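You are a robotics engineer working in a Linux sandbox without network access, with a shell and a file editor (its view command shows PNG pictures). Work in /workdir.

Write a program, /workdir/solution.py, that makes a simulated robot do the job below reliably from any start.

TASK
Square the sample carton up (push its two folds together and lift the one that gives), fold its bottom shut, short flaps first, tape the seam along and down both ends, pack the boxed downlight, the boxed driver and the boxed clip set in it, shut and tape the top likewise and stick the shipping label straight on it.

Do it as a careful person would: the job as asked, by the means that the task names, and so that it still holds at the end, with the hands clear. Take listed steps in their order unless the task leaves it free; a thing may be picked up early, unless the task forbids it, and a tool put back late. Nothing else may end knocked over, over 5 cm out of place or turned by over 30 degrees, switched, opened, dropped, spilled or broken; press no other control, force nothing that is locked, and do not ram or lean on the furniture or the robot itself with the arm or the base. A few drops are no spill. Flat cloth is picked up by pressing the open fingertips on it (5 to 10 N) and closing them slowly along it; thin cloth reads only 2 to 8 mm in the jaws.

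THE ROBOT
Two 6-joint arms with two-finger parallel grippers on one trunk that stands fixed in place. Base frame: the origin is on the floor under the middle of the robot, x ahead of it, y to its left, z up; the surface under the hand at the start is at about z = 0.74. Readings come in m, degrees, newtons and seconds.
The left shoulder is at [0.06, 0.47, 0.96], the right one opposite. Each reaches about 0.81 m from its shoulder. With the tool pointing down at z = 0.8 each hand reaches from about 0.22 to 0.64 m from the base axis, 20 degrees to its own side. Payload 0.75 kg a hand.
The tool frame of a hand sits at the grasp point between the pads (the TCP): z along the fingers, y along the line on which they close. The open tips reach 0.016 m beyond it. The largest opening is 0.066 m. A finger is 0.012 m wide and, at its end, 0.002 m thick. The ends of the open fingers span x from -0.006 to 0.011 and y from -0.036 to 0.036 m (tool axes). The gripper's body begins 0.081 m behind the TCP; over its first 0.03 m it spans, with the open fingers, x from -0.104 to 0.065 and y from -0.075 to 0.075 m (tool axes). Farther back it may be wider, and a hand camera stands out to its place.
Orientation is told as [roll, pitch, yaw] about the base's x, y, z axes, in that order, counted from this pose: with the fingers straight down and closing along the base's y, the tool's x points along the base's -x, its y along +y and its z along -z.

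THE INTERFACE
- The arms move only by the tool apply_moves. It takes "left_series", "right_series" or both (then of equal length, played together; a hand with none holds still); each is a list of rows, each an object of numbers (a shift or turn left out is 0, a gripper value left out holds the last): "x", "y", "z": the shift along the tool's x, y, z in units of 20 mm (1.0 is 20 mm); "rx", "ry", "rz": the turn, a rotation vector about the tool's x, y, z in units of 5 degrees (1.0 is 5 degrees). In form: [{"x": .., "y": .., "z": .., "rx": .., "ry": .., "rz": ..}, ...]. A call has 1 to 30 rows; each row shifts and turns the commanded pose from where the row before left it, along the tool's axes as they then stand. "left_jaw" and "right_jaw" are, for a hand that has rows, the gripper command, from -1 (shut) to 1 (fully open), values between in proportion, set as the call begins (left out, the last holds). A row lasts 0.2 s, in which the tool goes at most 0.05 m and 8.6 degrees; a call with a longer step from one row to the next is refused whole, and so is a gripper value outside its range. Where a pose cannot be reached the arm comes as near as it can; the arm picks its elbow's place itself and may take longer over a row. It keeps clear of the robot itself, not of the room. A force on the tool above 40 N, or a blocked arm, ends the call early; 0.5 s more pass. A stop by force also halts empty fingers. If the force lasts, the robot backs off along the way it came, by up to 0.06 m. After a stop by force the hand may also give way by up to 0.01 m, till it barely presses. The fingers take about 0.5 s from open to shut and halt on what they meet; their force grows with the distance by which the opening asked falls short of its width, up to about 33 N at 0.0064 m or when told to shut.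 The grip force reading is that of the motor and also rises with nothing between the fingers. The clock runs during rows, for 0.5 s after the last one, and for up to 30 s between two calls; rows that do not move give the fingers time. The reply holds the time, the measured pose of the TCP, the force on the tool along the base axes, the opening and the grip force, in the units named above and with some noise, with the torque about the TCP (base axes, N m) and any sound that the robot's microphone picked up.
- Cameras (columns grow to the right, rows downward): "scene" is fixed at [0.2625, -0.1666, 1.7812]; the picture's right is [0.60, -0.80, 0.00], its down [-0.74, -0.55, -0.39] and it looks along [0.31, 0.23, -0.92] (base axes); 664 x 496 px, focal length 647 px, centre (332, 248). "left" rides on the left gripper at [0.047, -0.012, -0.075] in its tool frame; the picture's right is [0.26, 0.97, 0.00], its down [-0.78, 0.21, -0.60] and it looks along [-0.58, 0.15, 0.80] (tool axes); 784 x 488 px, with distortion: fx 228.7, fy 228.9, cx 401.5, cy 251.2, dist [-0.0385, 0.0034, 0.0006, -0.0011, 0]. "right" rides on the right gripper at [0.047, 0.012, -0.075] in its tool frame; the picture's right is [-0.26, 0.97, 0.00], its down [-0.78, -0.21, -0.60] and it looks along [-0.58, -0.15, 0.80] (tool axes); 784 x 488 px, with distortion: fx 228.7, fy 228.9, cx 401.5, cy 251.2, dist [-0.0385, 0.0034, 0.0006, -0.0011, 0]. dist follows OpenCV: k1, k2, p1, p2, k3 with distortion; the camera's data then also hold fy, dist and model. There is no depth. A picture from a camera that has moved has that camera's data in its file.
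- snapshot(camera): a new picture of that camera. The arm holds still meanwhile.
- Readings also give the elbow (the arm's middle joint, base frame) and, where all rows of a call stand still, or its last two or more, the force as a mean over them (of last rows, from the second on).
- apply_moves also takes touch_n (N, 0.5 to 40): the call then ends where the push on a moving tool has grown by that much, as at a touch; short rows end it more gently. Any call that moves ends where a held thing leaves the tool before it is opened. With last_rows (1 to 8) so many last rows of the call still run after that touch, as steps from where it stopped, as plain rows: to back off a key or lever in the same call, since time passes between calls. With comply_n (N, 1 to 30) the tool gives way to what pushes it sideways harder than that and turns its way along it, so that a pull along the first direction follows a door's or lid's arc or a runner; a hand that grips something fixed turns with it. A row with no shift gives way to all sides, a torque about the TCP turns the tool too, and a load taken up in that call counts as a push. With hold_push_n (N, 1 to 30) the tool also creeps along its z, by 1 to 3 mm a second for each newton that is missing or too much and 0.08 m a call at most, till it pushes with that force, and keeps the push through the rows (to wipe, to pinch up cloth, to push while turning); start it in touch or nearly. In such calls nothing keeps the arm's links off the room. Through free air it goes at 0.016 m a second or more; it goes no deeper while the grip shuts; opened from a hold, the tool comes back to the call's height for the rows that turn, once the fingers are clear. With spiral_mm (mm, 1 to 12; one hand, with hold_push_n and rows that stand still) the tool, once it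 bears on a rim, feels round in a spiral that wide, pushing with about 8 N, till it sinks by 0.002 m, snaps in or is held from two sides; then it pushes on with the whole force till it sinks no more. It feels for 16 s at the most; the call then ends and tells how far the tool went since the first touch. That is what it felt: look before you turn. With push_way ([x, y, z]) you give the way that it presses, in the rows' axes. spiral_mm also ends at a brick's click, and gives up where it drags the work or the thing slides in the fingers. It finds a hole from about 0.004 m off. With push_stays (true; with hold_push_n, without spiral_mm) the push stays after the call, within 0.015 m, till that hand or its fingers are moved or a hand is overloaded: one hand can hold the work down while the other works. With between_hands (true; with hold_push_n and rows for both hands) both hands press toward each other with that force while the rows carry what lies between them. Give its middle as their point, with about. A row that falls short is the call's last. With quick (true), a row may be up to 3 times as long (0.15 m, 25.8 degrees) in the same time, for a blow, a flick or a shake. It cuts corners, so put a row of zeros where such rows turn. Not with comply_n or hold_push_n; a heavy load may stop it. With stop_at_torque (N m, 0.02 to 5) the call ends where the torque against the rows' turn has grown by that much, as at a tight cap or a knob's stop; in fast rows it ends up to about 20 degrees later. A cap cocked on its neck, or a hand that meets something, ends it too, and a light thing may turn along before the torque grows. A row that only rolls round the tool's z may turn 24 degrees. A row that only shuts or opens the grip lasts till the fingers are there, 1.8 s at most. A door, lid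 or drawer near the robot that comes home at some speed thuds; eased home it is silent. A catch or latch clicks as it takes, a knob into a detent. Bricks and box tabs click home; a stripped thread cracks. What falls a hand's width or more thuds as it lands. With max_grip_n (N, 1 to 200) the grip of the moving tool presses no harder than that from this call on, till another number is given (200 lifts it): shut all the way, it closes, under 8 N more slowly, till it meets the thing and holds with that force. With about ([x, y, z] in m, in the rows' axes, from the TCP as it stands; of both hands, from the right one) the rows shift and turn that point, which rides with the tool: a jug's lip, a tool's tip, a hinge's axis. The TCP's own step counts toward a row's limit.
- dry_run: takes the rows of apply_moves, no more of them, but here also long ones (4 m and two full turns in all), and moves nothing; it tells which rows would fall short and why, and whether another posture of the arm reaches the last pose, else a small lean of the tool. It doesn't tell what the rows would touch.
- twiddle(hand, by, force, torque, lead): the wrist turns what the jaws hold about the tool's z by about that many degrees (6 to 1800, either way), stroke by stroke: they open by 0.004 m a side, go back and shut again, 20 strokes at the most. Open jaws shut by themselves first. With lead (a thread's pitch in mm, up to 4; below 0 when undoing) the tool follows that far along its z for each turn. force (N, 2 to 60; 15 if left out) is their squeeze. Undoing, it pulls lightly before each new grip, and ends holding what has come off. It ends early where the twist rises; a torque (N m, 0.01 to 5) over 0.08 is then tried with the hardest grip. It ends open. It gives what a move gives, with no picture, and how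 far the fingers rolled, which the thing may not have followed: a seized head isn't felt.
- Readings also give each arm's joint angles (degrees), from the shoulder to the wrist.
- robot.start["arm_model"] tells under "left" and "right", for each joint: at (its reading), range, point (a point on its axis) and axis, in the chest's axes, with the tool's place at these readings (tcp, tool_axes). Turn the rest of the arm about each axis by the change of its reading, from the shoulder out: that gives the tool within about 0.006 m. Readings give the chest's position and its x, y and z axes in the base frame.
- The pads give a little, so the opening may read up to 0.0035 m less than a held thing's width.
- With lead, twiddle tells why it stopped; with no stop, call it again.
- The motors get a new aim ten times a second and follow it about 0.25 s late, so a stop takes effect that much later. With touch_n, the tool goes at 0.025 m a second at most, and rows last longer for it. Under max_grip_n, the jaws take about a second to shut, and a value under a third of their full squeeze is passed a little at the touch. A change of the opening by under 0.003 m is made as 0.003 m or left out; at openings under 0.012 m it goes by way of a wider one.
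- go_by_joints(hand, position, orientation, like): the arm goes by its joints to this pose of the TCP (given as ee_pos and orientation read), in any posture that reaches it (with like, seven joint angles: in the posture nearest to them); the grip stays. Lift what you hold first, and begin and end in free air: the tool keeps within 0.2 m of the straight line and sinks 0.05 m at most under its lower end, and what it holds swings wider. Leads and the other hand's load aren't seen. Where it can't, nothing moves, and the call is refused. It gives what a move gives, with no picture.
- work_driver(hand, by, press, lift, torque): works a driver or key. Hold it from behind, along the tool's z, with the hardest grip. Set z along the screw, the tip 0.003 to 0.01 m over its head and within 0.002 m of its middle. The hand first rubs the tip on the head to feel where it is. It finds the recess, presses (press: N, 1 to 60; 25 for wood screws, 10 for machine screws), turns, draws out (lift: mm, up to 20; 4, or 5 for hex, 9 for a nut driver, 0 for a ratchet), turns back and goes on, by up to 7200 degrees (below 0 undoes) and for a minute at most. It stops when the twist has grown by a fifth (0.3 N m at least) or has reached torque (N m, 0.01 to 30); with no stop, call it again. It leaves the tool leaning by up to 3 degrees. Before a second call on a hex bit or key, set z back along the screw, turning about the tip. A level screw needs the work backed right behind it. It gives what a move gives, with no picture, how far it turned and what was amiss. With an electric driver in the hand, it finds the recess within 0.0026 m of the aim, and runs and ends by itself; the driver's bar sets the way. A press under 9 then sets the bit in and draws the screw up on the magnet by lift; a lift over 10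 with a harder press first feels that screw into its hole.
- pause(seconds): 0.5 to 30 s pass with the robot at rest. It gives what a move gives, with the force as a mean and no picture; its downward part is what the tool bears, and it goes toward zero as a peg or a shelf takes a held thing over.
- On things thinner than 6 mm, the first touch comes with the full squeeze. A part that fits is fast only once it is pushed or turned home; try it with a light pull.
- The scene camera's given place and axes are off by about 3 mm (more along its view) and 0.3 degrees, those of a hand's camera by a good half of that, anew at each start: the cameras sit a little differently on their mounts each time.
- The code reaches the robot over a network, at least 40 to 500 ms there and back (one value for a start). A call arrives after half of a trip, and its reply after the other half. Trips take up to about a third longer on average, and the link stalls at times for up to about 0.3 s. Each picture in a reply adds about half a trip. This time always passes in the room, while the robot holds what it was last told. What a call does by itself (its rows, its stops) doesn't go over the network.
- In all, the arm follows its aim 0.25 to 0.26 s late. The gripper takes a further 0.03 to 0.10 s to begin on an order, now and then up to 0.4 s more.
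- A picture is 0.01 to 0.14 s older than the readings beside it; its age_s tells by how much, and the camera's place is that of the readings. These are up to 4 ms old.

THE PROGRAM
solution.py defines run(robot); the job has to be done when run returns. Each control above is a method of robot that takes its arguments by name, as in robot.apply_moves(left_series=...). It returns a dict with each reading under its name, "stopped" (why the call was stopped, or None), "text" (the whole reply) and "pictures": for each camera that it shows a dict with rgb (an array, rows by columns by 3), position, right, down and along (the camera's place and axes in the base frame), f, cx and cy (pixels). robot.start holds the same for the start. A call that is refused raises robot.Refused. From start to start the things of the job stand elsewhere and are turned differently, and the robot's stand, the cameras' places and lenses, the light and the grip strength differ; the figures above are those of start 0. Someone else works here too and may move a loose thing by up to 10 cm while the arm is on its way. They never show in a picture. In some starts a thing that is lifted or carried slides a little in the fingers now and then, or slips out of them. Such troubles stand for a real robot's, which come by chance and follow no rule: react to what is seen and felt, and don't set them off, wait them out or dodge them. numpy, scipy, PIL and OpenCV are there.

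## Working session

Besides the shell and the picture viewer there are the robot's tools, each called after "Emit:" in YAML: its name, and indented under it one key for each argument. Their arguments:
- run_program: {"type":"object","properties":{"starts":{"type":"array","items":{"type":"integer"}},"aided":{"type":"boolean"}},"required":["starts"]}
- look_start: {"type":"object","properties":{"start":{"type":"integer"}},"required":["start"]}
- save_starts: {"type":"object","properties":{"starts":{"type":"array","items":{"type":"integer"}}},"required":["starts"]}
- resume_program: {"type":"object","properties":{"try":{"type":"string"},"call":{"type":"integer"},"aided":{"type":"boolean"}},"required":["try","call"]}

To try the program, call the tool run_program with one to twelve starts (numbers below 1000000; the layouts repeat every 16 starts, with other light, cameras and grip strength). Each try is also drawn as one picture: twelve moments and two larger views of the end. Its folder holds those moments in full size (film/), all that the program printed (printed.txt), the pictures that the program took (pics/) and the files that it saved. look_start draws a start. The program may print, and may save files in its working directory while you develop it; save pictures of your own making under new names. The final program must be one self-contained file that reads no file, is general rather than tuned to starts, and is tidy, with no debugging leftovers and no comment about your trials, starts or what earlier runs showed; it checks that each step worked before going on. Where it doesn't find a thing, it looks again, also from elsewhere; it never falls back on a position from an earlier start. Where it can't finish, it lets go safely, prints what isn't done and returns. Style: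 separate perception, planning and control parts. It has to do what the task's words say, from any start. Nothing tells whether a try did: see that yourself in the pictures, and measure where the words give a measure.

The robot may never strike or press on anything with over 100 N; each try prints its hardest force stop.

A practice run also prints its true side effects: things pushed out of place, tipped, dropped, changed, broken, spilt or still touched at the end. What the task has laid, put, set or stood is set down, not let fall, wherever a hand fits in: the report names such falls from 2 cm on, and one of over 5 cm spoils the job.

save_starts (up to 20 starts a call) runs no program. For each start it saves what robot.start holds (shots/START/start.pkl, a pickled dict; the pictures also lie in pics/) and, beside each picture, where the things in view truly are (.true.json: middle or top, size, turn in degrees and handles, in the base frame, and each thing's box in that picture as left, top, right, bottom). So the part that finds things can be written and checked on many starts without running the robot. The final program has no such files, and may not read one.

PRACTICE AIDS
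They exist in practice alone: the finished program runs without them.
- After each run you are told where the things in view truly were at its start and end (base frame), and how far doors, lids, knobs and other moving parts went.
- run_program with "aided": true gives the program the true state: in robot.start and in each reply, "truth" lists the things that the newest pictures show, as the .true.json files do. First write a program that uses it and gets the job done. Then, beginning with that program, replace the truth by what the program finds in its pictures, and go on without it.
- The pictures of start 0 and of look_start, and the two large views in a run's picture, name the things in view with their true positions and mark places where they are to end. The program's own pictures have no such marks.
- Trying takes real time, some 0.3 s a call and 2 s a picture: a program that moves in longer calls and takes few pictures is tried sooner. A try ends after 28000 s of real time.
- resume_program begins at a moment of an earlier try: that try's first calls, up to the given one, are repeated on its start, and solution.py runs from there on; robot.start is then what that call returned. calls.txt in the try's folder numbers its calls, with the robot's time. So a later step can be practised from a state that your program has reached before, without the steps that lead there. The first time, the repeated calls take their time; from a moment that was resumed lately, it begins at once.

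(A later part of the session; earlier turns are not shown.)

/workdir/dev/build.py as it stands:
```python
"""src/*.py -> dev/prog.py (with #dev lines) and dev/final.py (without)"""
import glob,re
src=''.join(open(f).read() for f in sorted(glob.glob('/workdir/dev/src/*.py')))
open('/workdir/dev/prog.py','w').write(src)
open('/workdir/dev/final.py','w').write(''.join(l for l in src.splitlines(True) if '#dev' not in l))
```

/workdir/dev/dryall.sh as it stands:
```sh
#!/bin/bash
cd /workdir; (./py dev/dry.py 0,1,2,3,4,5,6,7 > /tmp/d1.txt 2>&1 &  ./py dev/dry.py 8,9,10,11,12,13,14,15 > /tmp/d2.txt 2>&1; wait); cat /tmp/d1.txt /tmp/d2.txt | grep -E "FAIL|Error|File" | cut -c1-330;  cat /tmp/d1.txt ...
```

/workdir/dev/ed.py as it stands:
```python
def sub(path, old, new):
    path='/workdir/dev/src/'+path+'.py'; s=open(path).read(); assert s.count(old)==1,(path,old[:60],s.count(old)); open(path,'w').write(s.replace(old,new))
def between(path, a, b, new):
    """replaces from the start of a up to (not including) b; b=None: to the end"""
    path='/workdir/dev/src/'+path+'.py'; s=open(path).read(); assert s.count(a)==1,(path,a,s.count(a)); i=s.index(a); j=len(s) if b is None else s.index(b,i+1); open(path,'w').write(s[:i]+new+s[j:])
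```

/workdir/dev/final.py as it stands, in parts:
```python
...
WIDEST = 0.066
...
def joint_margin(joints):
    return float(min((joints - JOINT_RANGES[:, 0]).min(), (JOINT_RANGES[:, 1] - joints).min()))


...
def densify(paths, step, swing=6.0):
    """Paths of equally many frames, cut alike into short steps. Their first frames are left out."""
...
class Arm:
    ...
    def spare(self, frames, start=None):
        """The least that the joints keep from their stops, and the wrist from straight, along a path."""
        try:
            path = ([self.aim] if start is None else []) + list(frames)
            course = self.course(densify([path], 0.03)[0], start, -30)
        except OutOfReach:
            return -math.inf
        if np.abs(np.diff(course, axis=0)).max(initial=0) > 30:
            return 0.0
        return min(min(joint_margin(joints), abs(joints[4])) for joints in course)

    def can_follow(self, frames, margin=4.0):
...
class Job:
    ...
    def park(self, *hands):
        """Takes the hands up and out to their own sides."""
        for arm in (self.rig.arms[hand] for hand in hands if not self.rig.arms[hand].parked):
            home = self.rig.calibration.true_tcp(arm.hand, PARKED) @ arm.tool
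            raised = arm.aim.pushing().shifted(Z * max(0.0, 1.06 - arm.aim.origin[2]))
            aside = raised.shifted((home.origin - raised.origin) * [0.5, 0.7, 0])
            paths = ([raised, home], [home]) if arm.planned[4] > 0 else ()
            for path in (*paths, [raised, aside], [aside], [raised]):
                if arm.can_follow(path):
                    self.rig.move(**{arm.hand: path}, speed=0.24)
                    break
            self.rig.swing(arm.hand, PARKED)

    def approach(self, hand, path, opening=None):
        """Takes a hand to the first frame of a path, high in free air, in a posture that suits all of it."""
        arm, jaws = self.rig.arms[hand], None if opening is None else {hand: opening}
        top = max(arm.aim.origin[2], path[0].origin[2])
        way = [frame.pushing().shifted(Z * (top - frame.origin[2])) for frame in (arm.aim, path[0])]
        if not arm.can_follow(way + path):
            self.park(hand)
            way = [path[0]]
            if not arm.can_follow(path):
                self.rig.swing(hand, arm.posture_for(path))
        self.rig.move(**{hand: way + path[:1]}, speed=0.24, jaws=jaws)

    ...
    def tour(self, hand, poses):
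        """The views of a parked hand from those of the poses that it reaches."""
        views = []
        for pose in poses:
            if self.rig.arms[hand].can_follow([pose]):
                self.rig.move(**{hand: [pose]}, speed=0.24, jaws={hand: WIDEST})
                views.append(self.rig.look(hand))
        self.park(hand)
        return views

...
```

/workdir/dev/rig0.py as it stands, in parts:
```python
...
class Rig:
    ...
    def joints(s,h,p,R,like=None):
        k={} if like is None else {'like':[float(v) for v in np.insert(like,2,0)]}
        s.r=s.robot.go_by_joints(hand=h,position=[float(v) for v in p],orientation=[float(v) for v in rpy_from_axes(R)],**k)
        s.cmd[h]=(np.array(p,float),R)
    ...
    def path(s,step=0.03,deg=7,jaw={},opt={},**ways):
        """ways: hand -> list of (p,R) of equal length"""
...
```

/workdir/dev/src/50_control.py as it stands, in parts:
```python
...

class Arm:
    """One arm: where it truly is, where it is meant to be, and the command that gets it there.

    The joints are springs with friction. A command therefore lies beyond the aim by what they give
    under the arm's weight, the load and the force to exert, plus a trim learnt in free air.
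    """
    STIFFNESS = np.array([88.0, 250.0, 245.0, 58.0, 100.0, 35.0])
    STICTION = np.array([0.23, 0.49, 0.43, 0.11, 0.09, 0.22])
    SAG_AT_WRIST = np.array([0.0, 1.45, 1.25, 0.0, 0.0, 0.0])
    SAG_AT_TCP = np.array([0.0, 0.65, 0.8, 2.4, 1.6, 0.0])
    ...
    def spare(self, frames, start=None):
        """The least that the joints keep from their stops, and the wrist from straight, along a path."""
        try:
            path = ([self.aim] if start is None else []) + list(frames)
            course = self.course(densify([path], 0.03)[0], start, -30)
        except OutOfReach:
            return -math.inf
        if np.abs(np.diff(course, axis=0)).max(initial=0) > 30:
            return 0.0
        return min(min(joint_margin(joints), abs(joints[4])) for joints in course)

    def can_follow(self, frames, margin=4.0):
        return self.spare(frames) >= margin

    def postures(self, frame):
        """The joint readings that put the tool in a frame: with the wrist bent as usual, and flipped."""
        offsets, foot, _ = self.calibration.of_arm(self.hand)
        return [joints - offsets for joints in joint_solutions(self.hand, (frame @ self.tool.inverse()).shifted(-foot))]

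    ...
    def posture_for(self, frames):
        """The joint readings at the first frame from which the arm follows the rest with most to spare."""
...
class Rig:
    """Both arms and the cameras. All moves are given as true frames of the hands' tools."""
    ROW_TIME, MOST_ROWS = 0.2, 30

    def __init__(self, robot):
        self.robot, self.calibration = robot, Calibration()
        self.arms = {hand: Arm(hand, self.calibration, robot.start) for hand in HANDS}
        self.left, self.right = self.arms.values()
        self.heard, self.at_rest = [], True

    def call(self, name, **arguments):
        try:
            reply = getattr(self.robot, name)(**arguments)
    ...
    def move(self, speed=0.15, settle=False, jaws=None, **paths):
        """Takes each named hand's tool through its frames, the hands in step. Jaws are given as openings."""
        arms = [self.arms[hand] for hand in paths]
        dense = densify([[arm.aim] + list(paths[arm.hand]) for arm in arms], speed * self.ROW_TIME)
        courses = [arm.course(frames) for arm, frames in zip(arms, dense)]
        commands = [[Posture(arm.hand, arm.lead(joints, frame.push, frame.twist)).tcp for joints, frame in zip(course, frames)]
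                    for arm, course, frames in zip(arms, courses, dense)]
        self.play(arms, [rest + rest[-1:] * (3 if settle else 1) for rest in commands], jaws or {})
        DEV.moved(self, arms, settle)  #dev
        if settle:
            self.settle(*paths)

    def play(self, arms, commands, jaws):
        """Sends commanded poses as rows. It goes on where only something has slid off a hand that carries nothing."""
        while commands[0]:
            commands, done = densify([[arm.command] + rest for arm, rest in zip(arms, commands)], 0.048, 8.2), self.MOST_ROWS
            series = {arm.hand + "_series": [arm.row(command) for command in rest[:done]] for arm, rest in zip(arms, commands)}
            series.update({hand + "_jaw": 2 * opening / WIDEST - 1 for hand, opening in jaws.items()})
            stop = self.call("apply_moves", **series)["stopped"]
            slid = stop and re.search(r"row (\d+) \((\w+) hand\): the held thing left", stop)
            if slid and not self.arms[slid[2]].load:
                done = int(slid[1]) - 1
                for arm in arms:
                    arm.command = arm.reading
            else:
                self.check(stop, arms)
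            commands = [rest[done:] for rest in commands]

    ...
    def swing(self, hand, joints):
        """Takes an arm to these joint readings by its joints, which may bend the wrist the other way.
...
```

```bash
cd /workdir && cat dev/src/47_plan_tape.py dev/src/49_plan_label.py; cat dev/harness.py
```

```text
# ======================================================================================
# Planning: the tape gun. While it is held, the right arm's tool is the gun's frame moved to its roller.
# ======================================================================================

GUN_WEIGHT, GUN_BALANCE, GUN_OPENING = 4.5, np.array([0.02, -0.01, 0.0]), 0.044
GUN_NOSE = np.array([0.147, -0.058, -GUN_HALF_WIDTH])
GUN_LEANS, GUN_SWEEPS = ((7, 7), (10, 7), (13, 7), (13, 3), (16, 0)), (-20, -35, -50, -65)


@dataclass
class GunLift:
    """How the lying gun is taken up and laid back.

    The hand leans sideways to keep the forearm off its stop, and pitches to allow for the gun's sag. The gun
    rolls up from its side with its nose near the table, and sweeps round meanwhile to spare the wrist.
    """
    gun: Frame
    lean: float
    pitch: float
    sweep: float

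    def grip(self, up=0.0):
        tilt = turn(X, self.lean + 50 * up) @ turn(Y, self.pitch - 50 * up)
        return self.gun @ GUN_GRIP.shifted(up * Z).turned(tilt) @ FINGERTIP

    @property
    def hang(self):
        """How the gun hangs in the hand as it is gripped."""
        return np.r_[ZERO, rotvec((turn(X, self.lean) @ turn(Y, self.pitch)).T)]

    def rollers(self):
        def rolled(share, up):
            axes = turn(Z, self.sweep * share) @ self.gun.axes @ turn(Y, 28 * share) @ turn(X, 58 * share)
            return Frame(self.gun.at(GUN_NOSE) + up * Z, axes) @ Frame(ROLLER - GUN_NOSE)

        return [rolled(k / 10, min(0.01, 0.005 * k)) for k in range(11)] + [rolled(1.2, 0.05), rolled(1.45, 0.15)]

    def taking(self):
        """The fingertips' path down to the handle and up with the gun."""
        fingers = gun_as_tool(self.hang, 90).inverse() @ FINGERTIP
        return [self.grip(0.13), self.grip(0.06)] + [roller @ fingers for roller in self.rollers()]

    def laying(self, hang):
        """The fingertips' path that lays the gun back. It has slid in the jaws, but squares itself as it rolls."""
        held, lying = gun_as_tool(hang), gun_as_tool(self.hang + hang * [1, 0, 0, 0, 0, 0], 90)
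        return [roller.shifted(0.002 * Z) @ held.blend(lying, done).inverse() @ FINGERTIP
                for roller, done in zip(self.rollers()[::-1], np.r_[0, 0, np.linspace(0, 1, 11)])]


def gun_as_tool(hang, most=(10, 9, 30)):
    """The roller as the hand's tool. The wrist can make good only so much of each turn of the gun in the jaws."""
    roller = GUN_GRIP.inverse() @ hanging(hang) @ Frame(ROLLER)
    return Frame(roller.origin, GUN_GRIP.axes.T @ spin(np.clip(hang[3:], np.negative(most), most)))


def rolling(x, z, slope, push=(0, 0)):
    """The roller in the carton's frame, z above the shut flaps. The handle rises toward +x with the slope."""
    return Frame([x, 0, LID + z], turn(Z, 180) @ turn(Y, slope) @ np.column_stack([X, Z, -Y]), [push[0], 0, push[1]])


def pried(roller, angle):
    """The aim for a roller that the hand presses on by turning the gun about the grip."""
    grip = Frame(GUN_GRIP.origin - ROLLER)
    return (roller @ grip @ Frame(axes=turn(Z, angle)) @ grip.inverse()).pushing(roller.push)


END = LENGTH / 2 + BOARD
WALL_SLOPES = {-1: 110.0, 1: 35.0}
WALL_STOPS = {-1: (-0.042, -0.023, -0.003), 1: (-0.008, -0.027, -0.048)}
# How far the roller wanders sideways at the first, second and third press, as the handle shifts in the jaws.
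WALL_DRIFTS = {-1: (-0.009, -0.004, -0.004), 1: (0.0, 0.0, 0.0)}


def on_wall(end, z, pry=0.0, force=0.0, gap=0.0):
    """The roller on the wall at one end (-1 or 1) of the seam."""
    return pried(rolling(end * (END + ROLLER_RADIUS + gap), z, WALL_SLOPES[end], (-end * force, 0)), end * pry)


def on_top(x, force=0.0, gap=0.0, slope=80.0):
    """The roller on the seam. At this slope it lies right under the grip, so the push does not pry."""
    return rolling(x, ROLLER_RADIUS + gap, slope, (0, -force))


def plan_leaving_seam():
    """Up from the far wall and back over the carton. The gun leans, so that the wrist stays bent."""
    return [rolling(x, 0.06, slope).shifted(y * Y).turned(turn(X, lean))
            for x, y, slope, lean in ((END + 0.04, 0, 50, -20), (0.0, 0.08, 75, -20), (-0.08, 0.16, 70, 0))]


def holding_aside(force=0.0, up=0.0):
    """The open left fingertips on the far flap, leaning out of the gun's way."""
    return Frame([0.03, -0.064, LID + 0.003 + up], leaning(-90, 30, 270), -force * Z)


# ======================================================================================
# Planning: the label. It is held by the third that overhangs its feeder, which bends up along a hinge.
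# ======================================================================================

LABEL_PLACE = Frame([0.001, 0.042, LID], turn(Z, 180))
LAYING_PITCH, LABEL_DROOPS = 20.0, (15.0, 8.0)
LABEL_OPENING = 0.03


def hinge(label, pitch, up=0.0, ahead=0.0):
    """The frame of a label's overhanging third about its hinge, bent up by the pitch."""
    return label @ Frame([ahead - THIRD / 2, 0, up], turn(Y, pitch))


@dataclass
class LabelGrip:
    """The right fingertips round the label's end. The hand may come in from the side, by the skew."""
    pitch: float
    skew: float

    @property
    def tips(self):
        """The fingertips in the hinge's frame."""
        return Frame([0.001 * sin(self.skew) - 0.025, 0, 0], turn(Z, self.skew) @ axes_along(X, Y))

    def taking(self, label):
        """Down behind the label's end, forward with the lower finger under it, and up till it lies on that finger."""
        there = hinge(label, self.pitch) @ self.tips
        under = there.shifted(-Z * max(0.0, 0.025 * sin(self.pitch) - LABEL_OPENING / 2 * cos(self.pitch) + 0.009))
        behind = under.shifted(-0.032 * unit(there.axes[:, 2] * [1, 1, 0]))
        above = Frame(behind.origin + 0.15 * Z, (hinge(label, LAYING_PITCH) @ self.tips).axes)
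        return [above, behind.shifted(0.04 * Z), behind, under, there]

    def peeling(self, label):
        return [hinge(label, pitch, up, ahead) @ self.tips
                for pitch, up, ahead in ((self.pitch, 0.02, -0.015), (self.pitch, 0.05, -0.025), (LAYING_PITCH, 0.14, -0.03))]

    def laying(self, place):
        """The hinge comes down so that the label's far edge stays where it first touches."""
        slopes = LAYING_PITCH + np.cumsum(LABEL_DROOPS)
        drop, short = THIRD * sum(map(sin, slopes)), THIRD * (2 - sum(map(cos, slopes)))
        return [hinge(place, LAYING_PITCH, up, short * min(up / drop, 1) ** 2) for up in (0.1, 0.062, 0.04, 0.025, 0.012, 0.004)]

    def leaving(self, tips):
        back, across = tips.axes[:, 2], unit(cross(Z, tips.axes[:, 2]))
        return [tips.shifted(up * Z - far * back - aside * across).turned(turn(across, pitch))
                for far, up, aside, pitch in ((0.012, 0, 0, 5), (0.024, 0.005, 0, 11), (0.025, 0.08, 0.12, 10))]


def plan_label_grip(arm, scene, carton):
    """The plainest grip on the label with which the right hand has room both to take and to lay it."""
    skin = hand_solids(LABEL_OPENING).skin(0.015)
    skin = FINGERTIP.local(skin[skin[:, 2] < -0.07])
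    obstacles = scene.obstacles() + Solids([block([0.1, -0.7, 0], [0.9, 0.7, TABLE])]) + carton.solids()

    def merit(grip):
        take, lay = grip.taking(scene.label), [frame @ grip.tips for frame in grip.laying(carton.frame @ LABEL_PLACE)]
        room = min(obstacles.distance(tips.at(skin)).min() for tips in take[2:] + lay[-1:])
        path = take + grip.peeling(scene.label) + lay + grip.leaving(lay[-1])
        return min(room / 0.012, arm.best_spare(path) / 6 if room > 0 else 0.0)

    grips = sorted(itertools.product((16, 22, 28, 34, 40), (0, 15, -15, 30, 45)), key=lambda grip: grip[0] + 0.3 * abs(grip[1]))
    grip = first_good((LabelGrip(*grip) for grip in grips), merit, 1.0)
    DEV.log("   label grip", grip, merit(grip))  #dev
    return grip


def dabbing(label, x, y=0.0, force=0.0, up=0.0):
    """The shut left fingertips on the laid label, leaning away from the right hand."""
    return label @ Frame([x, y, 0.002 + up], leaning(125, 34, 35), -force * Z)
"""Development harness: logs, truth, and job state at step boundaries (for resume_program)."""
import sys,os,pickle,glob,time,traceback,builtins
sys.path.insert(0,'/workdir/dev')
import numpy as np, prog, cmodel
from prog import *
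np.set_printoptions(suppress=True,linewidth=220,precision=1)
class Robot:
    def __init__(s,robot,dev): s._r,s._d=robot,dev; s.start=robot.start; s.Refused=robot.Refused
    def __getattr__(s,n):
        f=getattr(s._r,n); d=s._d
        def call(**k):
            d.calls+=1
            try: r=f(**k)
            except s.Refused as e: d.log('REFUSED',n,str(e)[:300]); raise
            d.last=r
            if 'time_s' in r: d.time=r['time_s']
            if r.get('truth') and r.get('pictures'): d.merge(r['truth'])
            if r.get('heard'): d.log('HEARD',str(r['heard']).replace('a rip','R')[:160])
            if r.get('stopped'): d.log('STOPPED',r['stopped'][:300])
            odd=[l for l in r['text'].split('\n') if not any(w in l.split(':')[0] for w in ('time_s','ee_pos','orientation','force','torque','opening','joint','elbow','chest','heard','stopped'))]
            if odd and n!='snapshot': d.log('TEXT',n,' | '.join(odd)[:400])
            return r
        return call
class Dev:
    def __init__(s): s.calls=0; s.time=0; s.ang={}; s.known={}; s.cp=None; s.views=[]; s.moves=[]; s.gauge=np.zeros(3)
    def log(s,*a):
        with open('log.txt','a') as f: builtins.print('%d/%.0f'%(s.calls,s.time),*a,file=f)
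    def merge(s,truth):
        old=s.known.get('sample carton'); s.known.update({t['name']:t for t in truth}); cp=cmodel.cpose(truth,s.ang); new=s.known.get('sample carton')
        if cp is None and s.cp and old and new is not old: cp=(np.array(new['centre']),turn(Z,new.get('yaw',0)-old.get('yaw',0))@s.cp[1],-1)
        s.cp=cp or s.cp
    def saw(s,rig,view):
        s.views.append(dict(call=s.calls,camera=view.camera,truth=s.last.get('truth'),ang=dict(s.ang),cp=s.cp,arms={h:(a.joints,a.opening) for h,a in rig.arms.items()}))
        view.call=s.calls
        if view.camera in HANDS: a=rig.arms[view.camera]; s.moves.append((a.hand,a.led,a.joints,a.heading,a.planned,norm(a.push)+norm(a.twist)+a.weight,-s.calls,np.r_[a.force,a.torque]))
    def moved(s,rig,arms,settle):
        for a in arms:
            if a.load and abs(a.opening-getattr(a,'was',a.opening))>0.005: s.log('   OPENING',a.hand,a.load,'%.1f -> %.1f'%(a.was*1000,a.opening*1000))
            a.was=a.opening if a.load else 0; a.load or a.__dict__.pop('was')
        for a in arms: s.moves.append((a.hand,a.led,a.joints,a.heading,a.planned,norm(a.push)+norm(a.twist)+a.weight,s.calls,np.r_[a.force,a.torque]))
    def true_carton(s):
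        """middle, axes (length, width, toward top)"""
        o,R,_=s.cp; th=s.ang.get('th',2); return o+R@np.array([0,-0.085*cos(th),0.00175+0.085*sin(th)]),np.column_stack([R[:,1],R[:,2],R[:,0]])
    def carton(s,job,tag):
        c=getattr(job,'carton',None); t=''
        if c is not None: t='est %s yaw %.1f th %.0f up %s'%((c.frame.origin*1000).round().astype(int),c.frame.yaw%180,c.corner,c.upper.round().astype(int))
        if s.cp:
            m,A=s.true_carton(); t+=' | true %s yaw %.1f top %s %s'%((m*1000).round().astype(int),bearing(A[:,0])%180,(A[:,2]*100).round().astype(int),' '.join('%s=%.0f'%kv for kv in sorted(s.ang.items()) if abs(kv[1])>1.5))
        s.log('C',tag,t)
    def peek(s,job,tag,*keys,cam='scene',hands=True):
        """an extra picture, only to log the truth"""
        job.rig.look(cam); s.carton(job,tag) if not keys else s.things(tag,*keys)
        if hands: s.hands(job)
    def hands(s,job,tag=''):
        s.log('   ',tag,*['%s %s miss %s F %s op %.0f q %s |'%(h[0],(a.pose.origin*1000).round().astype(int),(a.aim.offset_to(a.pose)*[1e3,1e3,1e3,1,1,1]).round().astype(int),a.force.round().astype(int),a.opening*1000,a.joints.round().astype(int)) for h,a in job.rig.arms.items() if norm(a.planned-PARKED)>5])
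    def springs(s,a):
        P=Posture(a.hand,a.joints); t=-P.jacobian(P.tcp.origin).T@np.r_[a.force,a.torque]; d=a.led-a.joints-a.springs(a.joints,ZERO,ZERO)
        s.log('   K',a.hand[0],'F',a.force,'tau',t,'dq',d,'K',(t/np.radians(d)).round())
    def gun(s,job,tag,cams=('scene',)):
        """true roller and true in-hand turn against what the program believes, in the carton's frame"""
        for c in cams: job.rig.look(c)
        a=job.right; t=s.known['red tape gun']; G=a.pose@Frame(-ROLLER); c=np.array(t['centre']); d=unit(np.array(t['handles'][0])-c); w=np.degrees(cross(unit(G.axes@[-0.094,-0.017,0]),d))
        R=spin(w)@G.axes; m,A=s.true_carton(); F=standing(*m,job.carton.frame.yaw+wrap(bearing(A[:,0])-job.carton.frame.yaw,180)); E=job.carton.frame
        s.log('G',tag,'true',(1000*(F.local(c+R@ROLLER)-LID*Z)).round().astype(int),'est',(1000*(E.local(a.pose.origin)-LID*Z)).round().astype(int),'aim',(1000*(E.local(a.aim.origin)-LID*Z)).round().astype(int),'turn',w@G.axes,'F',(a.force@E.axes).round().astype(int),'tw %.2f op %.1f'%(a.torque@a.tcp.axes[:,2],a.opening*1000),'box',(m*1000).round().astype(int),'%.0f'%F.yaw,'q',a.joints.round().astype(int))
    def things(s,tag,*keys):
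        s.log('T',tag,*['%s %s yaw %s tilt %s'%(n,(np.array(t.get('centre',t.get('top')))*1000).round().astype(int),t.get('yaw'),t.get('tilt')) for n,t in s.known.items() if any(k in n for k in keys)])
    def here(s,job,name): s.mark(job,s.index,name)
    def trouble(s,job):
        e=sys.exc_info()[1]; s.log('TROUBLE',type(e).__name__,str(e)[:200],' '.join('%s:%d'%(f.name,f.lineno) for f in traceback.extract_tb(e.__traceback__)[1:6])); s.hands(job)
    def key(s,r): return np.r_[r['time_s'],r['left_ee_pos'],r['right_ee_pos']]
    def mark(s,job,index,name):
        job.rig.call('pause',seconds=0.5); robot=job.rig.robot; job.rig.robot=None
        pickle.dump((job,index,{k:v for k,v in s.__dict__.items() if k not in('last','views','moves')}),open('/workdir/dev/state/%s.pkl'%'_'.join('%.4f'%v for v in s.key(s.last)),'wb'))
        job.rig.robot=robot; s.log('=== MARK before',name)
    def resume(s,start):
        best=None
        for f in sorted(glob.glob('/workdir/dev/state/*.pkl'),key=os.path.getmtime):
            d=np.abs(np.array([float(v) for v in os.path.basename(f)[:-4].split('_')])-s.key(start)); e=d[0]/1.0+d[1:].max()/0.002
            if d[0]<5 and (best is None or e<=best[0]+0.02): best=(e,f)
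        job,index,d=pickle.load(open(best[1],'rb')); s.__dict__.update(d); s.log('RESUMED %.2f'%best[0]); return job,index
def run(robot,until=None,extra=None,skip=False,tries=3):
    dev=prog.DEV=Dev(); t0=time.time(); wrapped=Robot(robot,dev)
    if robot.start.get('truth'): dev.merge(robot.start['truth'])
    if robot.start['time_s']>0: job,index=dev.resume(robot.start); job.rig.robot=wrapped
    else: job,index=Job(wrapped),0
    first=index
    try:
        while not skip and index<len(job.steps()):
            words,step=job.steps()[index]; dev.index=index
            if until and until in words: break
            job.persist(step,tries=tries); index+=1
            dev.mark(job,index,job.steps()[index][0] if index<len(job.steps()) else 'end')
        if extra: extra(job,dev,lambda name:dev.mark(job,index,name))
    except Exception: dev.log('EXC',traceback.format_exc().splitlines()[-1])
    job.rig.robot=None
    pickle.dump(dict(job=job,views=dev.views,moves=dev.moves),open('dev.pkl','wb'))
    dev.log('END real %.0f s cpu %.0f s'%(time.time()-t0,time.process_time()))
```

```bash
cd /workdir && cat > /tmp/e.py <<'EOF'
from ed import *
sub('50_control','''        if np.abs(np.diff(course, axis=0)).max(initial=0) > 30:
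            return 0.0
''','')
sub('50_control','''    def postures(self, frame):''','''    def can_hurry(self, way, then=()):
        """Whether the tool can go a way fast with no sudden swing of a joint, and then follow a path."""
        try:
            course = self.course(densify([[self.aim] + way], FAST * ROW_TIME)[0])
        except OutOfReach:
            return False
        return np.abs(np.diff([self.planned] + course, axis=0)).max() < 35 and self.can_follow(way + list(then))

    def postures(self, frame):''')
sub('50_control','''class Arm:
''','''ROW_TIME, MOST_ROWS, FAST = 0.2, 30, 0.24


class Arm:
''')
sub('50_control','''    ROW_TIME, MOST_ROWS = 0.2, 30

''','''
''')
sub('50_control','speed * self.ROW_TIME','speed * ROW_TIME')
sub('50_control','self.MOST_ROWS','MOST_ROWS')
sub('60_job','''                if arm.can_follow(path):
                    self.rig.move(**{arm.hand: path}, speed=0.24)''','''                if arm.can_hurry(path):
                    self.rig.move(**{arm.hand: path}, speed=FAST)''')
sub('60_job','''        if not arm.can_follow(way + path):
            self.park(hand)
            way = [path[0]]
            if not arm.can_follow(path):
                self.rig.swing(hand, arm.posture_for(path))
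        self.rig.move(**{hand: way + path[:1]}, speed=0.24, jaws=jaws)''','''        if not arm.can_hurry(way + path[:1], path):
            self.park(hand)
            way = [path[0]]
            if not arm.can_hurry(path[:1], path):
                self.rig.swing(hand, arm.posture_for(path))
        self.rig.move(**{hand: way + path[:1]}, speed=FAST, jaws=jaws)''')
sub('60_job','''            if self.rig.arms[hand].can_follow([pose]):
                self.rig.move(**{hand: [pose]}, speed=0.24, jaws={hand: WIDEST})''','''            if self.rig.arms[hand].can_hurry([pose]):
                self.rig.move(**{hand: [pose]}, speed=FAST, jaws={hand: WIDEST})''')
EOF
./py /tmp/e.py; grep -n "ROW_TIME\|MOST_ROWS\|0\.24" dev/src/*.py dev/dry.py | head -20; sed -n 1,8p dev/src/50_control.py; python3 dev/build.py; time dev/dryall.sh
```

```text
dev/src/20_shapes.py:93:LENGTH, WIDTH, BOARD, FLAP, FLAP_INSET = 0.24, 0.17, 0.0035, 0.086, 0.003
dev/src/40_planning.py:70:    eyes = [np.array([x, s * y, z]) for x, y, z in ((0.24, 0.3, 1.15), (0.44, 0.28, 1.14), (0.42, 0.5, 1.1))]
dev/src/42_plan_room.py:127:    spots = itertools.product(np.arange(0.24, 0.62, 0.02), np.arange(0.22, 0.47, 0.02), (0, 150, 120, 90, 30))
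dev/src/50_control.py:7:ROW_TIME, MOST_ROWS, FAST = 0.2, 30, 0.24
dev/src/50_control.py:87:            course = self.course(densify([[self.aim] + way], FAST * ROW_TIME)[0])
dev/src/50_control.py:185:        dense = densify([[arm.aim] + list(paths[arm.hand]) for arm in arms], speed * ROW_TIME)
dev/src/50_control.py:197:            commands, done = densify([[arm.command] + rest for arm, rest in zip(arms, commands)], 0.048, 8.2), MOST_ROWS


# ======================================================================================
# Control
# ======================================================================================

ROW_TIME, MOST_ROWS, FAST = 0.2, 30, 0.24

    FAIL laying the label on: the right arm's joints cannot follow at [ 0.5  -0.3   1.02]: [ 23.  -5. 125.  46.  -7.  40.] ['lay_label:29', 'lay_label:2703', 'take_label:2688'] ['   label grip LabelGrip(pitch=16, skew=0) 1.8366190446734518']
G fixt (tape_seam) 2 x14;G left (tape_top) 10 x32;hands (dab) 9 x15;hands (fold_short_flaps) 2 x32;hands (press) 4 x32;l carton (put_in) -2 x48;l downlight (overbend) 6 x2;l downlight (tumble) 5 x1;l fixt (bend_far_flap) 8 x14;l fixt (pick_box) 5 x4;l joint (pick_box) 4 x1;l joint (press_label) 4 x1;l joint (put_in) 1 x1;l joint (set_down) 4 x1;r carton (lay_label) -1 x15;r fixt (lay_label) 8 x6;r joint (pick_box) 3 x1;r sing (tape_top) 5 x3;
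real	2m23.263s
user	4m39.809s
sys	0m3.186s
```

```bash
cd /workdir && sed -n 2686,2689p dev/prog.py; grep -B12 FAIL /tmp/d1.txt /tmp/d2.txt | cut -c1-200 | head -30; cat dev/dry.py
```

```text
        grip = self.label_grip = plan_label_grip(arm, self.scene, self.carton)
        lay = [frame @ grip.tips for frame in grip.laying(self.carton.frame @ LABEL_PLACE)]
        self.approach("right", grip.taking(self.scene.label) + grip.peeling(self.scene.label) + lay, LABEL_OPENING)
        known, self.scene.label = self.scene.label, self.see_label(self.scene.label, rig.look_around("right"))
/tmp/d2.txt-    folding the top's short flaps: hands 4 (fold_short_flaps:2420)
/tmp/d2.txt-    shutting and taping the top: hands 4 (press:1957), l fixt 8 (bend_far_flap:2452), G left 10 (tape_top:2610), G fixt 2 (tape_seam:2630)
/tmp/d2.txt-    laying the label on: r carton -1 (lay_label:2712), hands 11 (dab:2743), r fixt 8 (lay_label:2717)
/tmp/d2.txt-11 work [385. -40.] l:cli 899s/16s 
/tmp/d2.txt-    folding the bottom's short flaps: hands 2 (fold_short_flaps:2420)
/tmp/d2.txt-    shutting and taping the bottom: hands 4 (press:1957), G left 10 (tape_top:2610)
/tmp/d2.txt-    turning the carton over: l downlight 5 (tumble:2367)
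/tmp/d2.txt-    packing the downlight: l carton 2 (put_in:2677)
/tmp/d2.txt-    packing the driver: l carton 2 (put_in:2669)
/tmp/d2.txt-    packing the clip set: l carton -1 (put_in:2669)
/tmp/d2.txt-    folding the top's short flaps: hands 4 (fold_short_flaps:2420)
/tmp/d2.txt-    shutting and taping the top: hands 4 (press:1957), l fixt 8 (bend_far_flap:2452), G left 10 (tape_top:2610), G fixt 2 (tape_seam:2630)
/tmp/d2.txt:    FAIL laying the label on: the right arm's joints cannot follow at [ 0.5  -0.3   1.02]: [ 23.  -5. 125.  46.  -7.  40.] ['lay_label:29', 'lay_label:2703', 'take_label:2688'] ['   label 
"""Runs the job with a perfect robot and expected states: checks reach, joint limits and clearance on the 16 layouts."""
import sys; sys.path.insert(0,'/workdir/dev')
from prog import *
import prog,json,glob,pickle,cmodel,traceback,time
np.set_printoptions(suppress=True,linewidth=220,precision=2)
class Quiet:
    def __getattr__(s,n): return lambda *a,**k:None
    def log(s,*a): s.__dict__.setdefault('lines',[]).append(' '.join(map(str,a)))
def layout(k):
    T=json.load(open('/workdir/dev/layouts.json'))[str(k)]; c=T['sample carton']; yaw=c['yaw']+180
    flat=np.r_[np.array(c['centre'][:2])-level(yaw)[:2]*0.085,yaw]
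    g=T['red tape gun']; l=T['shipping label']; f=T['leaflet']; front={0:.28,12:.28,6:.23,15:.23}.get(k,.18)+0.008
    return flat,Scene(front,{7:.4,6:.45}.get(k,.5),standing(*f['centre'][:2],TABLE,f['yaw']+90)@Frame([-0.092,0,0]),standing(*l['centre'],l['yaw']+90),lying_gun(*g['centre'][:2],g['yaw']),{n:lying_box(BOX_SIZES[n],*T['boxed '+n]['centre'][:2],T['boxed '+n]['yaw']) for n in BOX_SIZES})
SHUT=hand_solids(0.0).skin(0.015)
class DryRig(Rig):
    def __init__(s):
        s.calibration=Calibration(); s.heard=[]; s.at_rest=True; s.time=0; r={}
        for h in HANDS:
            t=Posture(h,PARKED).tcp; r.update({h+'_ee_pos':t.origin,h+'_orientation':Rotation.from_matrix(t.axes@DOWN).as_euler('xyz',degrees=True),h+'_joint angles':np.insert(PARKED,2,0),h+'_opening':WIDEST,h+'_wrist_force':ZERO,h+'_ft_torque':ZERO})
        s.arms={h:Arm(h,s.calibration,r) for h in HANDS}; s.left,s.right=s.arms.values(); s.worst={}; s.holding={}
    def call(s,name,**k):
        for a in s.arms.values():
            a.joints=a.planned
            if a.hand+'_jaw' in k: a.opening=(k[a.hand+'_jaw']+1)/2*WIDEST
        s.time+=k.get('seconds',0.5)+0.2*len(k.get('left_series',k.get('right_series',[])))
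        return {'stopped':None}
    def grip(s,hand,opening):
        a=s.arms[hand]; a.opening=opening; s.holding.pop(hand,None)
        if opening<0.01:
            tip=(a.tcp@FINGERTIP).origin[None]; sc=s.job.scene
            for n,b in sc.boxes.items():
                if b.solids().distance(tip)[0]<0.003: a.opening=b.size[1]; s.holding[hand]=n
            if GUN_HANDLE.placed(sc.gun).distance(tip)[0]<0.012: a.opening=0.019; s.holding[hand]='gun'
            if hand not in s.holding and a.opening==0: a.opening=0.002
        return a.opening
    def look(s,c): return None
    def look_around(s,*h): return [None]
    def note(s,key,value,limit):
        if value<limit and value<s.worst.get(key,(9,))[0]: s.worst[key]=(value,[f.name+':%d'%f.lineno for f in traceback.extract_stack() if f.filename.endswith('prog.py') and f.name not in('move','settle')][-1])
    def move(s,speed=0.15,settle=False,jaws=None,**paths):
        arms=[s.arms[h] for h in paths]; dense=densify([[a.aim]+list(paths[a.hand]) for a in arms],0.02); sc=s.job.scene
        C={a.hand:a.course(f) for a,f in zip(arms,dense)}
        for i in range(len(dense[0])):
            q={h:C[h][i] if h in C else s.arms[h].planned for h in HANDS}; op={h:(jaws or {}).get(h,s.arms[h].opening) for h in HANDS}
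            sk={h:Posture(h,q[h]).tcp.at(OPEN_HAND if op[h]>0.03 else SHUT) for h in HANDS}
            for h in C:
                s.note(h[0]+' joint',joint_margin(q[h])/1000,0.004); s.note(h[0]+' sing',abs(q[h][4])/1000,0.006)
                body=sk[h][(OPEN_HAND if op[h]>0.03 else SHUT)[:,2]<-0.025]; s.note(h[0]+' table',body[:,2].min()-TABLE,0.008)
                s.note(h[0]+' fixt',sc.fixtures().distance(body).min(),0.012)
                tip=(Posture(h,q[h]).tcp@FINGERTIP).origin[None]
                for n,S in [('gun',GUN_BULK.placed(sc.gun))]+[(n,b.solids()) for n,b in sc.boxes.items()]:
                    if s.holding.get(h)!=n and n not in s.holding.values() and not (op[h]>0.03 and S.distance(tip)[0]<0.05): s.note(h[0]+' '+n,S.distance(sk[h]).min(),0.006)
                if s.watch_carton: s.note(h[0]+' carton',s.job.carton.solids().distance(body).min(),0.004)
            s.held(q,sk,op)
            if norm(sk['left'][0]-sk['right'][0])<0.45: s.note('hands',arm_solids('left',q['left'],op['left']).distance(sk['right']).min(),0.015)
        Rig.move(s,speed,False,jaws,**paths)
class DryJob(Job):
    def __init__(s,k):
        s.rig=DryRig(); s.rig.job=s; s.rig.watch_carton=False; s.left,s.right=s.rig.left,s.rig.right; s.flat,s.scene=layout(k); s.carton=flat_carton(*s.flat); s.expected=[]; s.gun_home=None; s.extra_init()
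    def extra_init(s): pass
    def learn_arms(s): pass
    def see_flat_carton(s): return np.r_[s.carton.frame.origin[:2],s.carton.frame.yaw]
    def see_carton(s): s.carton,s.expected=(s.expected+[s.carton])[0],[]
    def persist(s,step,*a): return step()
    def see_box(s,name,*a,**k): return s.scene.boxes[name]
    def transfer(s,hand,name,grip,spot): s.notes.append('%s:%s'%(hand[0],name[:3])); Job.transfer(s,hand,name,grip,spot)
    def approach(s,*a,**k):
        s.rig.watch_carton=True; Job.approach(s,*a,**k); s.rig.watch_carton=False
exec(open('/workdir/dev/dry_more.py').read())
if __name__=='__main__':
    only=sys.argv[2].split(',') if len(sys.argv)>2 else None
    for k in (range(16) if len(sys.argv)<2 or sys.argv[1]=='all' else map(int,sys.argv[1].split(','))):
        prog.DEV=Quiet(); job=DryJob(k); job.notes=[]; out=''; t0=time.time()
        for words,step in job.steps():
            job.rig.worst={}; prog.DEV.lines=[]
            try: step()
            except Trouble as e: out+='\n    FAIL %s: %s %s %s'%(words,e,[f.name+':%d'%f.lineno for f in traceback.extract_tb(e.__traceback__)][1:4],prog.DEV.lines[-2:]); break
            finally:
                if job.rig.worst and (only is None or any(o in words for o in only)): out+='\n    '+words+': '+', '.join('%s %.0f (%s)'%(n,v*1000,w) for n,(v,w) in job.rig.worst.items())
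        print(k,'work',job.work*1000,' '.join(job.notes),'%.0fs/%.0fs'%(job.rig.time,time.time()-t0),out)
```

```bash
cd /workdir && cat > /tmp/e.py <<'EOF'
from ed import *
sub('50_control','''        return min(min(joint_margin(joints), abs(joints[4])) for joints in course)
''','''        bend = np.sign((self.planned if start is None else start)[4])
        return min(min(joint_margin(joints), bend * joints[4]) for joints in course)
''')
EOF
./py /tmp/e.py; python3 dev/build.py; time dev/dryall.sh
```

```text
G fixt (tape_seam) 2 x14;G left (tape_top) 10 x32;hands (dab) 9 x16;hands (fold_short_flaps) 2 x32;hands (press) 4 x32;l carton (put_in) -2 x48;l downlight (overbend) 6 x2;l downlight (tumble) 5 x1;l fixt (bend_far_flap) 8 x14;l fixt (pick_box) 5 x4;l joint (pick_box) 4 x1;l joint (press_label) 4 x1;l joint (put_in) 1 x1;l joint (set_down) 4 x1;r carton (lay_label) -1 x16;r fixt (lay_label) 8 x6;r joint (pick_box) 3 x1;r sing (tape_top) 5 x3;
real	2m20.485s
user	4m35.310s
sys	0m3.150s
```

```bash
cd /workdir && cat dev/stub.py && sed -i 's/tries=2/tries=3/' dev/stub.py && cp dev/stub.py solution.py
```

```text
import sys; sys.path.insert(0,'/workdir/dev')
import harness
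def run(robot): harness.run(robot,tries=2)
```

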